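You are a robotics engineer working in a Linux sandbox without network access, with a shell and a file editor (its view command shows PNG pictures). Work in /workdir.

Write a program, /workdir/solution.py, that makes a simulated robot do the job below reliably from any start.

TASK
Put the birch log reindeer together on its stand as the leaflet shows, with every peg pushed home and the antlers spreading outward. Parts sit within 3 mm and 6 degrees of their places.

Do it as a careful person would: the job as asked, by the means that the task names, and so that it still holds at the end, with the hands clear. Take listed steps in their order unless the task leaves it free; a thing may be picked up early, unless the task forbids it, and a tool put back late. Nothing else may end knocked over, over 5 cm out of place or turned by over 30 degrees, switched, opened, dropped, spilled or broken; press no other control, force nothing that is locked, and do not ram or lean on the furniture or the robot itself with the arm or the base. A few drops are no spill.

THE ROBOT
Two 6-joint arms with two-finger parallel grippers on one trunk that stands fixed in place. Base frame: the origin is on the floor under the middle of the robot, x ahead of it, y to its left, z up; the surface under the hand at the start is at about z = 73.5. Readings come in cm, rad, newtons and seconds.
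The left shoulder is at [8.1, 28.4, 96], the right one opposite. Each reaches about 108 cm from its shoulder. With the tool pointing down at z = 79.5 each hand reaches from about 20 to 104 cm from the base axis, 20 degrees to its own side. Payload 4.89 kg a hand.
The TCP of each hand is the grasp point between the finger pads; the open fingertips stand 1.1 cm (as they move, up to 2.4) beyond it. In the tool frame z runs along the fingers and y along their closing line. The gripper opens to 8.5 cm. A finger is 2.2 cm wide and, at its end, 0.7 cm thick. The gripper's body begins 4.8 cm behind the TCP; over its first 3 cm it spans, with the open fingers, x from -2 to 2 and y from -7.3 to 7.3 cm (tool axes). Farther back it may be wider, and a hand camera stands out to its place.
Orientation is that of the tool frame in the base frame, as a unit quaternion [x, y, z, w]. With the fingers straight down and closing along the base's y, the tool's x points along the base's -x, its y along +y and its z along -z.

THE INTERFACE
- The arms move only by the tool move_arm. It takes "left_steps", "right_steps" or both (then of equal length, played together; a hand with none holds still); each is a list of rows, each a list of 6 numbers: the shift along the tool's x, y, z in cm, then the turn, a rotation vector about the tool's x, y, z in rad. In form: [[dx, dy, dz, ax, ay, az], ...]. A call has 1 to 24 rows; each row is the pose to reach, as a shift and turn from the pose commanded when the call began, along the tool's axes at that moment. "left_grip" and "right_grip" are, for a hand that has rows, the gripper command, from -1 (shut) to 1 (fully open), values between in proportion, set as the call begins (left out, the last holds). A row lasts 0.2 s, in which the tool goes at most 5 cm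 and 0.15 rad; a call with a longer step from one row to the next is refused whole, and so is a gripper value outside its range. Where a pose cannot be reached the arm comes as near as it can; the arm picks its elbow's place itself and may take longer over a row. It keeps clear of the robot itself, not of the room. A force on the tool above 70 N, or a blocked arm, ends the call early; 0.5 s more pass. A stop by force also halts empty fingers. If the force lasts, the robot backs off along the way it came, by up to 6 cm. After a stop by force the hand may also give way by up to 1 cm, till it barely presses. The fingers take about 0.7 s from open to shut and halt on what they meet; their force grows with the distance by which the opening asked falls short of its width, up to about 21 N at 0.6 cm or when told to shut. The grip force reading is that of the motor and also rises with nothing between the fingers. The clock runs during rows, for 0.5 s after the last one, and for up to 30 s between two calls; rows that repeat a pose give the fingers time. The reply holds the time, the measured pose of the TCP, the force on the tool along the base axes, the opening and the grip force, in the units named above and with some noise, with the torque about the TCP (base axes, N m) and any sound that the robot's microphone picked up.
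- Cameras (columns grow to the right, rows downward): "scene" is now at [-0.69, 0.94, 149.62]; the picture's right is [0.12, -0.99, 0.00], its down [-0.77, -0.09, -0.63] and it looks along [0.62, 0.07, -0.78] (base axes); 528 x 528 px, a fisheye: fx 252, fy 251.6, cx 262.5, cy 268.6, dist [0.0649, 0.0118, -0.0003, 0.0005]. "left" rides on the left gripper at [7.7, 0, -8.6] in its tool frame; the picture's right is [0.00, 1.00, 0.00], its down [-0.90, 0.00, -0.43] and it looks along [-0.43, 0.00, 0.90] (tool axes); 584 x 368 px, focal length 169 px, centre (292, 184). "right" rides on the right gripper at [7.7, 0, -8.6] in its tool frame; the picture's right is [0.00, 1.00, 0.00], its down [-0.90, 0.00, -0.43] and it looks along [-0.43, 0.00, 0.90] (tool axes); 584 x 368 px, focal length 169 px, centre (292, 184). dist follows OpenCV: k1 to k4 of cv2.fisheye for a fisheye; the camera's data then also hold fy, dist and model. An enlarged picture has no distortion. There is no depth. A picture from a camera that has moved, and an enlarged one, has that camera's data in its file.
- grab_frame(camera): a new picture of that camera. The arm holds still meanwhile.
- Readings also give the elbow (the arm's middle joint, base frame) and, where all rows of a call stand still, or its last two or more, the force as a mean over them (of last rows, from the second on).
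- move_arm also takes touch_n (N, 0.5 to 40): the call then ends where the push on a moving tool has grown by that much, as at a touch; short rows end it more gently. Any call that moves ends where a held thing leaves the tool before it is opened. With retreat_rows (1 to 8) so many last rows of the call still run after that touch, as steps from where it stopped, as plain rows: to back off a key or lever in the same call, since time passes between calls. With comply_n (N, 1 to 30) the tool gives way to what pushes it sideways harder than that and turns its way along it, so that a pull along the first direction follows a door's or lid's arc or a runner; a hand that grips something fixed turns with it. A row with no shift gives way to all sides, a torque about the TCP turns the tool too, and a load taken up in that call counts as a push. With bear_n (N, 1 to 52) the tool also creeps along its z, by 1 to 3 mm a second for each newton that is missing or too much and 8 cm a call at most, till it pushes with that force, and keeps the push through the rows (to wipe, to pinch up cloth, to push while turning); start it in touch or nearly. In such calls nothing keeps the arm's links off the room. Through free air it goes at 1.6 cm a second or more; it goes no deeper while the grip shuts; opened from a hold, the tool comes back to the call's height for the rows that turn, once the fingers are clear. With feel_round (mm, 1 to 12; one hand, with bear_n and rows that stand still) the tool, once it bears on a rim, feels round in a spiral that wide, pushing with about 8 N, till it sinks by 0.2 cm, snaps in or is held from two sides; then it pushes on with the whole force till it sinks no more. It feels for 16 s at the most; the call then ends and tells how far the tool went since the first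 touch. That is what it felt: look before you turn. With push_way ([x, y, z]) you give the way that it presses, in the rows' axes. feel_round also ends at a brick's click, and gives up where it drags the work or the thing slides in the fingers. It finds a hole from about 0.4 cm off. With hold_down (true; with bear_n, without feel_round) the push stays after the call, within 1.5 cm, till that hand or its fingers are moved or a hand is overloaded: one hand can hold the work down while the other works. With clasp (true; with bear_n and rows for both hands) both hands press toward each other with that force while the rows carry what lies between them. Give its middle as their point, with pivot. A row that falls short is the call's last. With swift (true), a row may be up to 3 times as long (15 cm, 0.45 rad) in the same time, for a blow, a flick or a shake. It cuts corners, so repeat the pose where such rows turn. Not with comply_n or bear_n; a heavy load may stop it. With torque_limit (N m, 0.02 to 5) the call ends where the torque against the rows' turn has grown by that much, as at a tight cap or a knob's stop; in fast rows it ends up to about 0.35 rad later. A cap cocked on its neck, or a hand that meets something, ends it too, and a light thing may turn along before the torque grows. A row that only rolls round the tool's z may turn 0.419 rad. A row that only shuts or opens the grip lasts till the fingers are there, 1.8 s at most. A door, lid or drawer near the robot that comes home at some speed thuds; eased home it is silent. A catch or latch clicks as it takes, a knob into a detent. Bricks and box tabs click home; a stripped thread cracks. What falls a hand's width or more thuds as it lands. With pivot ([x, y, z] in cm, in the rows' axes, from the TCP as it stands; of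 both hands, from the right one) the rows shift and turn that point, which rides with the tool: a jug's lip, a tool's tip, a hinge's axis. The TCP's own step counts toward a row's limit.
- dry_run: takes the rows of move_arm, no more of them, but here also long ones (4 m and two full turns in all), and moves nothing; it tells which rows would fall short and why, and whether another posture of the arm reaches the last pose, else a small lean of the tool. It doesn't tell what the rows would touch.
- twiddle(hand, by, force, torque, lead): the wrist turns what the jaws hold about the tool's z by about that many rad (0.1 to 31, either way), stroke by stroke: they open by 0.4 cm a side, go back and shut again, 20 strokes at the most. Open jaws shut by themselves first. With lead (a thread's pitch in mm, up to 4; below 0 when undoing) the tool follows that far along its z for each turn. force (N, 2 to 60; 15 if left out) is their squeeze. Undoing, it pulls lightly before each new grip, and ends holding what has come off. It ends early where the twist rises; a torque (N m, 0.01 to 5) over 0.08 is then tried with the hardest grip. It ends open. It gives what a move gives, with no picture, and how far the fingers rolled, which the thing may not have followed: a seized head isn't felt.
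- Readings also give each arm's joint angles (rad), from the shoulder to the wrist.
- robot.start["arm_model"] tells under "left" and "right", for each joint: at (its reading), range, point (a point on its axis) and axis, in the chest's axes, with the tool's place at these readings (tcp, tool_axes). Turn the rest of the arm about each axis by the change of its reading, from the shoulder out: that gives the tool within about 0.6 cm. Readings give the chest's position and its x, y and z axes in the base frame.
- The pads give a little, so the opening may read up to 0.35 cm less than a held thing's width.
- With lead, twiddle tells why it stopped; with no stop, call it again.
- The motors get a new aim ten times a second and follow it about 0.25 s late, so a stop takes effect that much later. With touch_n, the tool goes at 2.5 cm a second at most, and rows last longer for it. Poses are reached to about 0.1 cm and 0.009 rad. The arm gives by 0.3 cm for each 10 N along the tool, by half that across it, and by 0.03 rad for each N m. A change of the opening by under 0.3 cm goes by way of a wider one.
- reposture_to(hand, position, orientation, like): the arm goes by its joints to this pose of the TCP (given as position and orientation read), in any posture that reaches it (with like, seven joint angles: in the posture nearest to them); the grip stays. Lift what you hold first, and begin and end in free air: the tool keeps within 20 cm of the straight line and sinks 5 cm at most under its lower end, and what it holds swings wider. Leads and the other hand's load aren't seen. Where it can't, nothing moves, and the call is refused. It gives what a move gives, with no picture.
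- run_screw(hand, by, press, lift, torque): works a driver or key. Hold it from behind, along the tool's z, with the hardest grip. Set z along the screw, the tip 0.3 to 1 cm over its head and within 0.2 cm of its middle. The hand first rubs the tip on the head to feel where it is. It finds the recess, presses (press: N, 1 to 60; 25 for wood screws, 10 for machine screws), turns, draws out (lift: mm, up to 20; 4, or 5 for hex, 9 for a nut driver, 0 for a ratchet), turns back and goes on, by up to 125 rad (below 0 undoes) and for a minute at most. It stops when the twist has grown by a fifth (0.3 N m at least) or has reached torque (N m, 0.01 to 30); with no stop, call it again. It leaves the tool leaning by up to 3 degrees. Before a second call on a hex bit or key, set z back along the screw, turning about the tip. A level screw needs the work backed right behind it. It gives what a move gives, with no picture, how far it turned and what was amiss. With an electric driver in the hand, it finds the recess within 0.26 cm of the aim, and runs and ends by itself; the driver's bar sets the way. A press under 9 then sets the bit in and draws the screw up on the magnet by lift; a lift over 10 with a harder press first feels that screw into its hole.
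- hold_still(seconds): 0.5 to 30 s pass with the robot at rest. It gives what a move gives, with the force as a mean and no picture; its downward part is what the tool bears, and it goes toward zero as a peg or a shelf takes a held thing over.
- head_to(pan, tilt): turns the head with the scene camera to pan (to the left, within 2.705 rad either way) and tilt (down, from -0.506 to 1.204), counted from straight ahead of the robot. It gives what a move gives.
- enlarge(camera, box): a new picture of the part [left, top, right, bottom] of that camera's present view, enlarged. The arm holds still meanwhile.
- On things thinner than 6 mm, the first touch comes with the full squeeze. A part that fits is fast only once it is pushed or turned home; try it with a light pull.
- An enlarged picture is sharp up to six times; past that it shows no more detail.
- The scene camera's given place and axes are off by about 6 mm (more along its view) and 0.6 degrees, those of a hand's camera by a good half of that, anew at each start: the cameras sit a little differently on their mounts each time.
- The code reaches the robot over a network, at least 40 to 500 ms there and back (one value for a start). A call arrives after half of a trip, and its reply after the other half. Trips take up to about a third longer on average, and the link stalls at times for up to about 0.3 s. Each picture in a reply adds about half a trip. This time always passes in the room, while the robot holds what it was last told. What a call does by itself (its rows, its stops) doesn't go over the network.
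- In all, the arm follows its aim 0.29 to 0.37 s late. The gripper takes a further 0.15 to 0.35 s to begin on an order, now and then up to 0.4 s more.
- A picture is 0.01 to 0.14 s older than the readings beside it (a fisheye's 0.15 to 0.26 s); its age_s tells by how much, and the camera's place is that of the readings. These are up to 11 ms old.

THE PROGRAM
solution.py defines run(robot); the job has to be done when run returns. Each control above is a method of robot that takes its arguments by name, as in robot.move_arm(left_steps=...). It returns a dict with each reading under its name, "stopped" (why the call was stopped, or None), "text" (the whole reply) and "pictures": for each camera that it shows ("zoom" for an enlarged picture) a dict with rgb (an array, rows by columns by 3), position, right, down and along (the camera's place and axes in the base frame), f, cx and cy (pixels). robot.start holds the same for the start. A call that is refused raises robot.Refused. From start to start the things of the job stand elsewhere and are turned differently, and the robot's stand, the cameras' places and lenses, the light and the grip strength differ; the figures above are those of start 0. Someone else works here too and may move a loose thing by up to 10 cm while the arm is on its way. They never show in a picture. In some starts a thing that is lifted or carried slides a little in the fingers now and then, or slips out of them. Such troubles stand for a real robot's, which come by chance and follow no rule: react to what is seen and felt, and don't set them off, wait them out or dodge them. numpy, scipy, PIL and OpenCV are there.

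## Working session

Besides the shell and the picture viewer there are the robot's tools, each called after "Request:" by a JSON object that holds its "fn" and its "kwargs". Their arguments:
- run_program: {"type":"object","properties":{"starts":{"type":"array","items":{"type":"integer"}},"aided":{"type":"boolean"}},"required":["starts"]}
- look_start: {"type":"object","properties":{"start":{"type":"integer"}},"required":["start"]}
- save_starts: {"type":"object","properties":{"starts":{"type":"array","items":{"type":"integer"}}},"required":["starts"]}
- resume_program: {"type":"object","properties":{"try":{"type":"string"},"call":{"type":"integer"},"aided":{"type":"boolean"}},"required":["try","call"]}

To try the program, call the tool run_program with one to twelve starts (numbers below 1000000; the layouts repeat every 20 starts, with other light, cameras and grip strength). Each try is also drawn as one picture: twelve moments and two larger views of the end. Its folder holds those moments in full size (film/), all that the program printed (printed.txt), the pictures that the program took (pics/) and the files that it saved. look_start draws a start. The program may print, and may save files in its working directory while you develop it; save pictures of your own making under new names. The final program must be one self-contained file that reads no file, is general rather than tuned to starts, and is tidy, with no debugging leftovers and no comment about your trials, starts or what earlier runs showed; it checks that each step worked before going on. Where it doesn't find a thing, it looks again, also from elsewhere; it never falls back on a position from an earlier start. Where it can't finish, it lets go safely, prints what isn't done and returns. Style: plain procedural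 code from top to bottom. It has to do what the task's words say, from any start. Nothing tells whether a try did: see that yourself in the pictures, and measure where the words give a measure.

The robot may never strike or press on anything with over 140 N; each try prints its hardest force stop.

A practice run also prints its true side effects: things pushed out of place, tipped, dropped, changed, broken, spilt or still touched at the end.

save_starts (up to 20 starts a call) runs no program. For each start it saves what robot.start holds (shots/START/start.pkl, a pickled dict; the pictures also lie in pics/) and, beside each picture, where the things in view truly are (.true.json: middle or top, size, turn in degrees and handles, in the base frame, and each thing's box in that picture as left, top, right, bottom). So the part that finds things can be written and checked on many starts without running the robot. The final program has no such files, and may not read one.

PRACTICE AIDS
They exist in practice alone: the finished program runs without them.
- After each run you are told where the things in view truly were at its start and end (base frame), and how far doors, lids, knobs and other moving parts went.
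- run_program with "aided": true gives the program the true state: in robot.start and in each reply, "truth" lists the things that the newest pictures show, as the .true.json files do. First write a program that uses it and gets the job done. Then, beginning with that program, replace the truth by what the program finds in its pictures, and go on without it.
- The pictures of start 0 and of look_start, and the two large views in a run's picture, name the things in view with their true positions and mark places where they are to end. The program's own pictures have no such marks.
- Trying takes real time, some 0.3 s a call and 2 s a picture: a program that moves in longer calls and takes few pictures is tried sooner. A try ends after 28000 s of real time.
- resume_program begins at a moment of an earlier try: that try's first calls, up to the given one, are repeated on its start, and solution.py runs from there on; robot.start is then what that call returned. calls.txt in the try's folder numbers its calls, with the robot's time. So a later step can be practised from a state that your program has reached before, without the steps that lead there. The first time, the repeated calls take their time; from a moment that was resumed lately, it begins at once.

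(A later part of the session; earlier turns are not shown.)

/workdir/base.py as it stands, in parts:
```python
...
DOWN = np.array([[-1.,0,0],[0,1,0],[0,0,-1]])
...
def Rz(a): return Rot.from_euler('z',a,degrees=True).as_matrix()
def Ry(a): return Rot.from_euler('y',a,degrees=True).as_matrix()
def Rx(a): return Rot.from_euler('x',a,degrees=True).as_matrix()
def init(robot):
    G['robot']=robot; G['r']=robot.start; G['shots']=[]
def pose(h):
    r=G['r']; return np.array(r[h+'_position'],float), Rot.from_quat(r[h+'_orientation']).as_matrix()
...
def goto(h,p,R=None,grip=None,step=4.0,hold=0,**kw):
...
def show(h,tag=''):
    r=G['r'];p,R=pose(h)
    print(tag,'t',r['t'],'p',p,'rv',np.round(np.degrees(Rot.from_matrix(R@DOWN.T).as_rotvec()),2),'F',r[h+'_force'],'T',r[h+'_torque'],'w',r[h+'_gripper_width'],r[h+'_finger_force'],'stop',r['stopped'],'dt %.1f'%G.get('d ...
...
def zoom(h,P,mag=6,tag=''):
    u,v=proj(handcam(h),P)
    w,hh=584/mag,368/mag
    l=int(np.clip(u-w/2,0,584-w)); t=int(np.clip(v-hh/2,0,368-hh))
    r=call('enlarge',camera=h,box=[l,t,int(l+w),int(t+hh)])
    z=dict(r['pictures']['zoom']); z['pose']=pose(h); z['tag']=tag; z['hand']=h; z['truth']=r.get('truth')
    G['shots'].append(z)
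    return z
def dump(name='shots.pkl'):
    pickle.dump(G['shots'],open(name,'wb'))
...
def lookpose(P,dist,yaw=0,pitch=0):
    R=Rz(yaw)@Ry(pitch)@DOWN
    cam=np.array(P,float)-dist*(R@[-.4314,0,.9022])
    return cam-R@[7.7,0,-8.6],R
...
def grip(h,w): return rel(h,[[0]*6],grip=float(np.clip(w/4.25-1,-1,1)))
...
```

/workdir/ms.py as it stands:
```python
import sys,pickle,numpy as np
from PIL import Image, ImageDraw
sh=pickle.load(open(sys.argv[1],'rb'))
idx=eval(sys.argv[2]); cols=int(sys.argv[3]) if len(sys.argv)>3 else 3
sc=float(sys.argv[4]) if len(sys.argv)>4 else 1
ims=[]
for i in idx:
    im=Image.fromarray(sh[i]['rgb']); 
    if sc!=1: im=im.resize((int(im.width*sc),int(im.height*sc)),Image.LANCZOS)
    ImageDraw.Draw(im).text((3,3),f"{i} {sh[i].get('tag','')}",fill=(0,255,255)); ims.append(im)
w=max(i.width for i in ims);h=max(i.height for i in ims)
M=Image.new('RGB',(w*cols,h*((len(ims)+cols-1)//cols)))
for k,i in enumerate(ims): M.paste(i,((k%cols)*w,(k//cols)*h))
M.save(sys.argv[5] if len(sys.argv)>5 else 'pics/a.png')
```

```bash
cd /workdir; R=$(ls -d runs/* | tail -1); grep -v '^    \[\]' $R/printed.txt | cut -c1-200; python3 ms.py $R/shots.pkl "range(6)" 3 1
```

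```text
 t 4.9 p [42.42 27.92 87.96] rv [-15.72 -15.46 -88.93] F [0.2, 0.3, 0.6] T [0.01, 0.0, 0.02] w 8.52 0.0 stop None dt 2.8
 t 14.9 p [49.55 -7.55 81.52] rv [-0.38 -0.13 90.  ] F [0.5, -0.9, 0.2] T [-0.02, -0.01, 0.0] w 4.24 0.1 stop None dt 1.2
gripped t 16.4 p [49.55 -7.55 81.52] rv [-0.38 -0.13 90.  ] F [0.3, 0.4, -0.4] T [-0.01, 0.03, 0.0] w 1.62 20.3 stop None dt 2.1
pull t 17.9 p [49.57 -7.58 81.9 ] rv [-0.38 -0.13 90.  ] F [-0.1, -1.1, -0.7] T [0.04, 0.04, -0.01] w 1.62 21.3 stop None dt 2.3
pull t 19.2 p [49.55 -7.5  82.3 ] rv [-0.38 -0.13 90.  ] F [-0.4, -0.2, 0.6] T [0.0, -0.01, 0.0] w 1.62 20.4 stop None dt 2.7
pull t 20.6 p [49.54 -7.49 82.71] rv [-0.38 -0.13 90.  ] F [0.1, -0.4, -0.2] T [0.01, -0.02, 0.0] w 1.62 20.9 stop None dt 1.9
hover t 29.8 p [43.67 14.05 83.57] rv [-0.11 -0.11 -0.34] F [-0.7, -0.7, 0.0] T [0.01, 0.02, 0.01] w 1.62 20.7 stop None dt 1.9
    [([43.7, 14.0, 81.1], 180.0, 0), ([49.6, -12.5, 79.0], -90.0, 0), ([49.6, -17.5, 79.0], -90.0, 0), ([49.6, -22.5, 79.0], -90.0, 0)]
down t 31.4 p [43.65 14.03 83.09] rv [-0.11 -0.11 -0.34] F [-0.2, 0.2, -0.8] T [0.03, -0.01, 0.0] w 1.62 20.6 stop None dt 2.2
down t 32.7 p [43.65 14.04 82.99] rv [-0.11 -0.11 -0.34] F [-0.3, 0.7, -0.1] T [0.0, 0.0, -0.01] w 1.62 20.6 stop None dt 1.8
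down t 34.0 p [43.64 14.03 82.85] rv [-0.11 -0.11 -0.34] F [-0.8, -1.0, 0.2] T [0.0, 0.01, 0.01] w 1.62 20.9 stop None dt 2.7
down t 35.4 p [43.64 14.01 82.68] rv [-0.11 -0.11 -0.34] F [-0.1, 0.0, 0.1] T [0.02, 0.02, -0.04] w 1.62 21.0 stop None dt 3.2
down t 36.7 p [43.63 13.99 82.54] rv [-0.11 -0.11 -0.34] F [0.0, -0.2, -0.2] T [0.0, -0.01, 0.01] w 1.62 21.4 stop None dt 3.9
down t 38.0 p [43.65 13.99 82.35] rv [-0.11 -0.11 -0.34] F [-0.3, -0.2, -0.9] T [-0.01, 0.0, 0.01] w 1.62 20.0 stop None dt 2.4
down t 39.4 p [43.63 14.04 82.23] rv [-0.11 -0.11 -0.34] F [0.0, -0.2, -1.3] T [0.03, 0.02, 0.03] w 1.62 20.9 stop None dt 1.8
down t 40.7 p [43.64 14.01 82.05] rv [-0.11 -0.11 -0.34] F [0.0, -0.3, -1.4] T [0.01, -0.02, 0.0] w 1.62 20.6 stop None dt 1.8
down t 42.0 p [43.62 14.   81.94] rv [-0.11 -0.11 -0.34] F [-0.1, -0.7, -0.2] T [0.02, -0.01, 0.01] w 1.62 21.3 stop None dt 2.9
down t 43.4 p [43.63 14.01 81.92] rv [-0.11 -0.11 -0.34] F [-0.1, -0.5, 3.7] T [-0.02, 0.03, -0.03] w 1.62 20.5 stop None dt 2.8
down t 44.7 p [43.64 14.02 81.92] rv [-0.23 -0.11 -0.34] F [-1.0, -0.9, 6.6] T [-0.03, 0.07, 0.0] w 1.62 20.8 stop None dt 3.1
down t 46.0 p [43.65 14.02 81.92] rv [-0.11 -0.11 -0.34] F [-1.6, -1.7, 8.8] T [-0.07, 0.13, 0.01] w 1.62 21.0 stop None dt 3.1
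    [([43.7, 14.0, 79.4], 180.0, 0), ([49.6, -12.5, 79.0], -90.0, 0), ([49.6, -17.5, 79.0], -90.0, 0), ([49.6, -22.5, 79.0], -90.0, 0)]
down t 47.5 p [43.67 14.04 81.91] rv [-0.11 -0.23 -0.34] F [-2.1, -2.5, 13.2] T [-0.1, 0.1, -0.01] w 1.62 20.7 stop None dt 3.7
down t 48.9 p [43.72 14.07 81.81] rv [-0.23 -0.34 -0.23] F [-2.2, -1.1, 14.8] T [-0.13, 0.03, 0.03] w 1.62 20.6 stop None dt 3.3
down t 50.2 p [43.72 14.1  81.56] rv [-0.23 -0.34 -0.34] F [-0.8, -3.2, 14.6] T [-0.13, 0.03, 0.01] w 1.62 21.3 stop None dt 3.2
down t 51.5 p [43.72 14.07 81.38] rv [-0.23 -0.34 -0.34] F [-1.8, -2.9, 13.9] T [-0.16, 0.0, 0.01] w 1.62 20.6 stop None dt 3.2
    [([43.8, 14.1, 79.4], 180.0, 1), ([49.6, -12.5, 79.0], -90.0, 0), ([49.6, -17.5, 79.0], -90.0, 0), ([49.6, -22.5, 79.0], -90.0, 0)]
up t 53.0 p [43.72 14.06 81.38] rv [-0.11 -0.34 -0.34] F [-0.3, -3.2, 9.4] T [-0.14, -0.04, -0.01] w 1.62 20.2 stop None dt 3.3
up t 54.3 p [43.71 14.06 81.38] rv [-0.11 -0.34 -0.34] F [1.2, -1.3, 5.0] T [-0.07, -0.02, 0.03] w 1.62 21.1 stop None dt 3.1
up t 55.6 p [43.67 14.05 81.39] rv [-0.11 -0.34 -0.34] F [1.7, -0.2, 3.3] T [0.01, -0.13, -0.02] w 1.62 20.8 stop None dt 3.1
up t 57.0 p [43.69 14.06 81.46] rv [-0.11 -0.11 -0.34] F [0.1, 0.3, -0.8] T [-0.01, 0.02, 0.0] w 1.62 20.5 stop None dt 3.2
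up t 58.3 p [43.68 14.05 81.67] rv [-0.11 -0.11 -0.34] F [0.7, 0.2, -0.2] T [-0.03, 0.0, -0.03] w 1.62 20.6 stop None dt 2.5
up t 59.6 p [43.64 14.06 81.87] rv [-0.11 -0.11 -0.34] F [0.2, 0.4, -0.4] T [0.01, 0.03, 0.0] w 1.62 21.0 stop None dt 1.9
up t 61.0 p [43.65 14.06 82.06] rv [-0.11 -0.11 -0.34] F [-0.2, -0.1, -0.3] T [-0.03, 0.02, 0.03] w 1.62 20.9 stop None dt 1.9
up t 62.3 p [43.68 14.07 82.28] rv [-0.11 -0.11 -0.34] F [0.5, 0.5, -0.5] T [0.04, 0.02, -0.01] w 1.62 21.3 stop None dt 2.0
up t 63.6 p [43.68 14.08 82.43] rv [-0.11 -0.11 -0.34] F [-0.2, -0.6, 0.7] T [-0.03, 0.02, 0.01] w 1.62 21.2 stop None dt 2.6
up t 65.0 p [43.68 14.06 82.61] rv [-0.11 -0.11 -0.34] F [-0.2, 0.3, -0.4] T [-0.01, 0.0, 0.0] w 1.62 20.3 stop None dt 1.5
 t 66.3 p [43.67 14.06 82.61] rv [-0.11 -0.11 -0.34] F [-0.1, 0.0, -0.4] T [0.0, -0.03, -0.02] w 3.96 0.0 stop None dt 1.4
    [([43.7, 14.0, 79.4], 180.0, 0), ([49.6, -12.5, 79.0], -90.0, 0), ([49.6, -17.5, 79.0], -90.0, 0), ([49.6, -22.5, 79.0], -90.0, 0)]
```

View /workdir/pics/a.png

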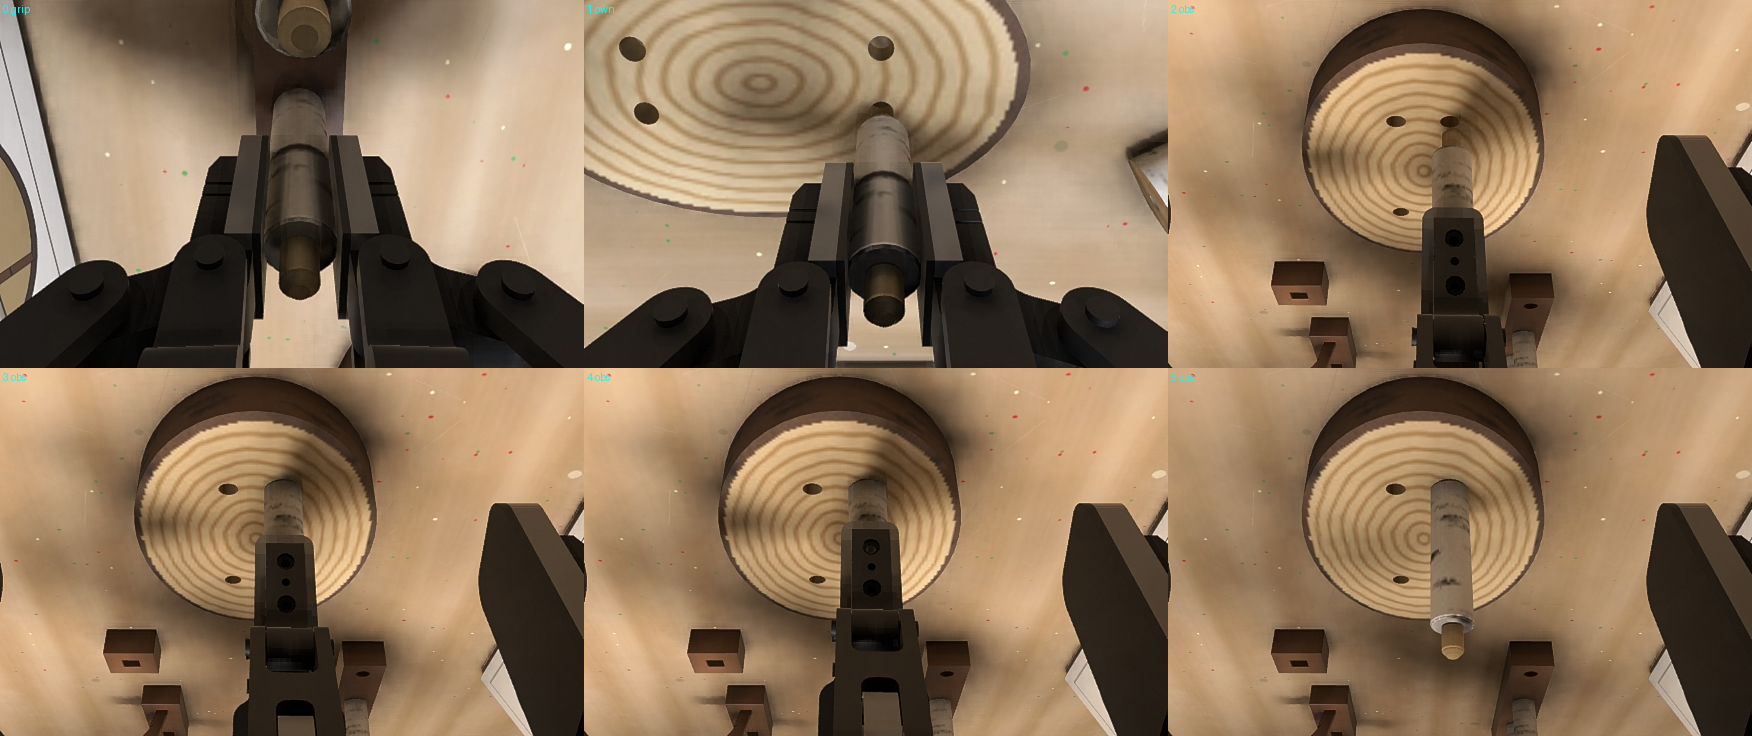

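```bash
cd /workdir; cat > exp.py <<'EOF'
def run(robot):
    init(robot)
    S=np.array([42.55,10,76.4])
    goto('right',[45,-25,100],DOWN); goto('left',[45,30,100],DOWN)
    for k,(yaw,pitch,d,off) in enumerate(((0,0,32,(0,0)),(0,-25,21,(0,0)),(-70,0,16,(0,0)),(70,0,21,(0,0)),(0,25,24,(0,0)))):
        p,R=lookpose(S,d,yaw,pitch); goto('left',p+[off[0],off[1],0],R,hold=3)
        zoom('left',S,min(6,d/4.8),'cal')
    goto('left',[45,30,100],DOWN)
    goto('right',[45,-14,99],Rz(90)@Ry(-60)@DOWN); show('right')
    for tag,P,yaw,w in (('body',[55.4,41.5,77.3],66,8.5),('head',[46.3,27.2,77.2],-59,6),('nose',[35.55,42.0,78.2],-90,4)):
        R=Rz(yaw)@DOWN
        goto('left',np.add(P,[0,0,10]),R,grip=w/4.25-1,hold=2); zoom('left',P,3 if tag=='body' else 5,tag+'0')
        goto('left',P,R,hold=1); grip('left',0); show('left',tag); zoom('left',P,2,tag+'own')
        if tag=='nose': goto('left',np.add(P,[0,2.5,0]),step=.6)
        goto('left',np.add(P,[0,2.5*(tag=='nose'),15]))
        for y2,rx in ((-90,-80),(0,-80),(0,-20)) if tag!='nose' else ((-90,-20),(0,0),(90,0)):
            Q=[45,2,99]
            goto('left',Q,Rx(rx)@Rz(y2)@DOWN,hold=3); show('left',tag)
            zoom('right',Q,3.5 if tag=='body' else 6,tag); zoom('left',pose('left')[0]+pose('left')[1]@[0,0,1],2 if tag!='nose' else 4,tag+'own') if y2==-90 else 0
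        if tag=='head':
            goto('left',Q,Rz(90)@DOWN,hold=3); zoom('right',Q,6,tag)
            goto('left',Q,Rz(-90)@DOWN,hold=3); zoom('right',Q,6,tag)
        if tag!='nose':
            goto('left',np.add(P,[0,0,15]),R); goto('left',P,R); grip('left',w); goto('left',np.add(P,[0,0,15]))
    goto('right',[45,-25,100],DOWN)
    goto('left',[45,14,99],Rz(-90)@Ry(-60)@DOWN); show('left')
    for tag,P,yaw,w in (('ant',[34.3,-15.5,80.0],0,3),('neck',[30.6,-27.6,78.0],5,4.5)):
        R=Rz(yaw)@DOWN
        goto('right',np.add(P,[0,0,10]),R,grip=w/4.25-1,hold=2); zoom('right',P,5,tag+'0')
        goto('right',P,R,hold=1); grip('right',0); show('right',tag); zoom('right',P,3,tag+'own')
        goto('right',np.add(P,[0,0,15]))
        for y2,rx in ((0,0),(45,0),(90,0),(0,70)):
            Q=[45,-2,100]
            goto('right',Q,Rx(rx)@Rz(y2)@DOWN,hold=3); show('right',tag)
            zoom('left',pose('right')[0]+pose('right')[1]@[0,0,2],5,tag)
        goto('right',np.add(P,[0,0,15]),R); goto('right',P,R); grip('right',w); goto('right',np.add(P,[0,0,15]))
    dump()
EOF
cat base.py exp.py > solution.py
```

```text
(no output)
```

Request:
{"fn": "run_program", "kwargs": {"starts": [0], "aided": true}}

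```text
start 0: the program ran to its end; ended at 173 s after 105 calls; force stops 0; side effects: deer nose is still touched; picture: runs/007_start0/film.png
truly, at the start (base frame, cm): birch leg middle [49.6, -7.5, 79.0], turned -90.0 degrees; birch leg middle [49.6, -12.5, 79.0], turned -90.0 degrees; birch leg middle [49.6, -17.5, 79.0], turned -90.0 degrees; birch leg middle [49.6, -22.5, 79.0], turned -90.0 degrees; birch log body middle [55.6, 41.9, 77.4], turned 66.0 degrees; reindeer neck middle [30.6, -27.6, 76.6], turned 95.0 degrees; birch log head middle [46.3, 27.2, 76.0], turned 121.0 degrees; antler middle [33.4, -15.5, 78.3], turned 90.0 degrees; antler middle [37.7, -20.5, 78.3], turned -90.0 degrees; reindeer nose middle [35.5, 41.2, 76.7], turned 90.0 degrees; leaflet middle [67.9, 10.0, 87.7], turned -90.0 degrees; oval log stand middle [42.5, 10.0, 75.4], turned -90.0 degrees; reindeer project board middle [49.3, 10.0, 75.6], turned -90.0 degrees
truly, at the end (base frame, cm): birch leg middle [49.6, -7.5, 79.0], turned -90.0 degrees; birch leg middle [49.6, -12.5, 79.0], turned -90.0 degrees; birch leg middle [49.6, -17.5, 79.0], turned -90.0 degrees; birch leg middle [49.6, -22.5, 79.0], turned -90.0 degrees; birch log body middle [55.7, 42.0, 77.4], turned 66.0 degrees; reindeer neck middle [30.8, -27.7, 76.6], turned 95.0 degrees; birch log head middle [46.5, 27.2, 76.0], turned 121.0 degrees; antler middle [33.4, -15.5, 78.3], turned 90.0 degrees; antler middle [37.7, -20.5, 78.3], turned -90.0 degrees; reindeer nose middle [43.5, 8.0, 98.4], turned 39.0 degrees; oval log stand middle [42.6, 10.0, 75.4], turned -90.0 degrees; reindeer project board middle [49.3, 10.0, 75.6], turned -90.0 degrees; leaflet middle [67.9, 10.0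, 87.7], turned -90.0 degrees
[0.1, -0.3, -1.0] T [0.01, -0.01, -0.02] w 5.36 20.6 stop None dt 3.3
head t 63.2 p [46.37 27.24 77.27] rv [  0.     0.   -58.92] F [-0.4, -0.1, 0.7] T [-0.01, 0.02, 0.0] w 3.95 20.7 stop None dt 4.2
head t 68.4 p [44.97  2.08 98.95] rv [-61.7  -61.98 -74.1 ] F [-0.2, -0.2, -0.2] T [0.0, 0.02, -0.01] w 3.95 20.6 stop None dt 6.4
head t 72.4 p [44.93  2.   99.02] rv [-79.86   0.12   0.12] F [-0.2, 0.3, 0.5] T [0.0, -0.01, 0.01] w 3.95 20.9 stop None dt 6.1
head t 75.5 p [44.96  2.   99.06] rv [-20.15   0.23   0.23] F [-0.4, 0.2, 0.0] T [-0.01, 0.07, 0.0] w 3.95 20.9 stop None dt 4.8
nose t 98.5 p [35.52 42.09 78.13] rv [  0.13   0.25 -90.16] F [0.1, -1.0, -0.9] T [-0.02, 0.0, 0.01] w 1.76 21.0 stop None dt 1.6
nose t 105.4 p [45.06  2.1  98.99] rv [-15.84 -15.84 -88.9 ] F [0.1, -0.8, 0.3] T [-0.02, -0.01, 0.02] w 1.76 20.9 stop None dt 5.5
nose t 109.4 p [45.09  1.96 99.01] rv [ 0.23 -0.11  0.  ] F [-0.1, -0.5, 0.7] T [0.0, 0.0, 0.02] w 1.76 20.6 stop None dt 5.2
nose t 113.3 p [44.99  1.98 99.02] rv [-0.13  0.13 90.16] F [0.3, 0.1, 0.2] T [-0.01, 0.0, 0.01] w 1.76 21.0 stop None dt 4.8
 t 120.1 p [45.01  8.49 99.03] rv [ 45.51  46.03 162.42] F [0.2, 0.4, -0.5] T [0.05, 0.01, 0.01] w 1.76 21.2 stop None dt 4.9
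ant t 125.3 p [ 34.34 -15.52  80.12] rv [0.34 0.   0.11] F [-0.2, 0.6, -1.0] T [0.0, -0.02, 0.0] w 0.6 20.1 stop None dt 3.4
ant t 129.5 p [ 45.06  -1.98 100.  ] rv [-0.23  0.    0.11] F [0.2, -0.4, 0.7] T [0.0, 0.0, 0.0] w 0.6 20.5 stop None dt 4.9
ant t 132.2 p [45.05 -1.96 99.99] rv [-0.24 -0.24 44.67] F [-0.8, -0.1, 0.2] T [-0.02, 0.03, 0.01] w 0.6 20.2 stop None dt 4.8
ant t 134.8 p [ 44.97  -2.03 100.07] rv [ 0.13  0.13 90.  ] F [-0.1, 0.5, -0.3] T [0.01, 0.01, 0.03] w 0.6 20.0 stop None dt 5.9
ant t 139.1 p [44.97 -1.9  99.97] rv [70.21  0.12  0.  ] F [-0.7, 0.5, 0.6] T [0.01, 0.0, 0.04] w 0.6 20.2 stop None dt 10.5
neck t 152.0 p [ 30.52 -27.63  77.93] rv [0.   0.   5.04] F [0.3, 0.5, -0.1] T [-0.03, 0.01, 0.01] w 2.3 20.6 stop None dt 2.7
neck t 156.6 p [ 45.12  -2.05 100.04] rv [0.   0.23 0.  ] F [0.5, 0.3, -0.5] T [-0.01, 0.01, 0.0] w 2.3 21.1 stop None dt 4.5
neck t 159.2 p [45.04 -2.06 99.96] rv [ 0.   -0.12 44.52] F [0.2, 0.1, 0.2] T [-0.02, -0.04, 0.0] w 2.3 21.0 stop None dt 3.3
neck t 161.9 p [44.98 -2.01 99.95] rv [ 0.13  0.   89.84] F [-0.3, -0.3, 0.6] T [0.0, -0.01, -0.01] w 2.3 20.6 stop None dt 3.3
neck t 166.2 p [ 45.    -1.94 100.1 ] rv [70.05  0.24  0.37] F [-0.5, -1.0, -1.0] T [-0.01, 0.01, -0.03] w 2.3 20.9 stop None dt 5.5
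```

```bash
cd /workdir; R=$(ls -d runs/* | tail -1); python3 ms.py $R/shots.pkl "range(5,19)" 3 1;python3 ms.py $R/shots.pkl "range(19,37)" 3 1 pics/b.png
```

```text
(no output)
```

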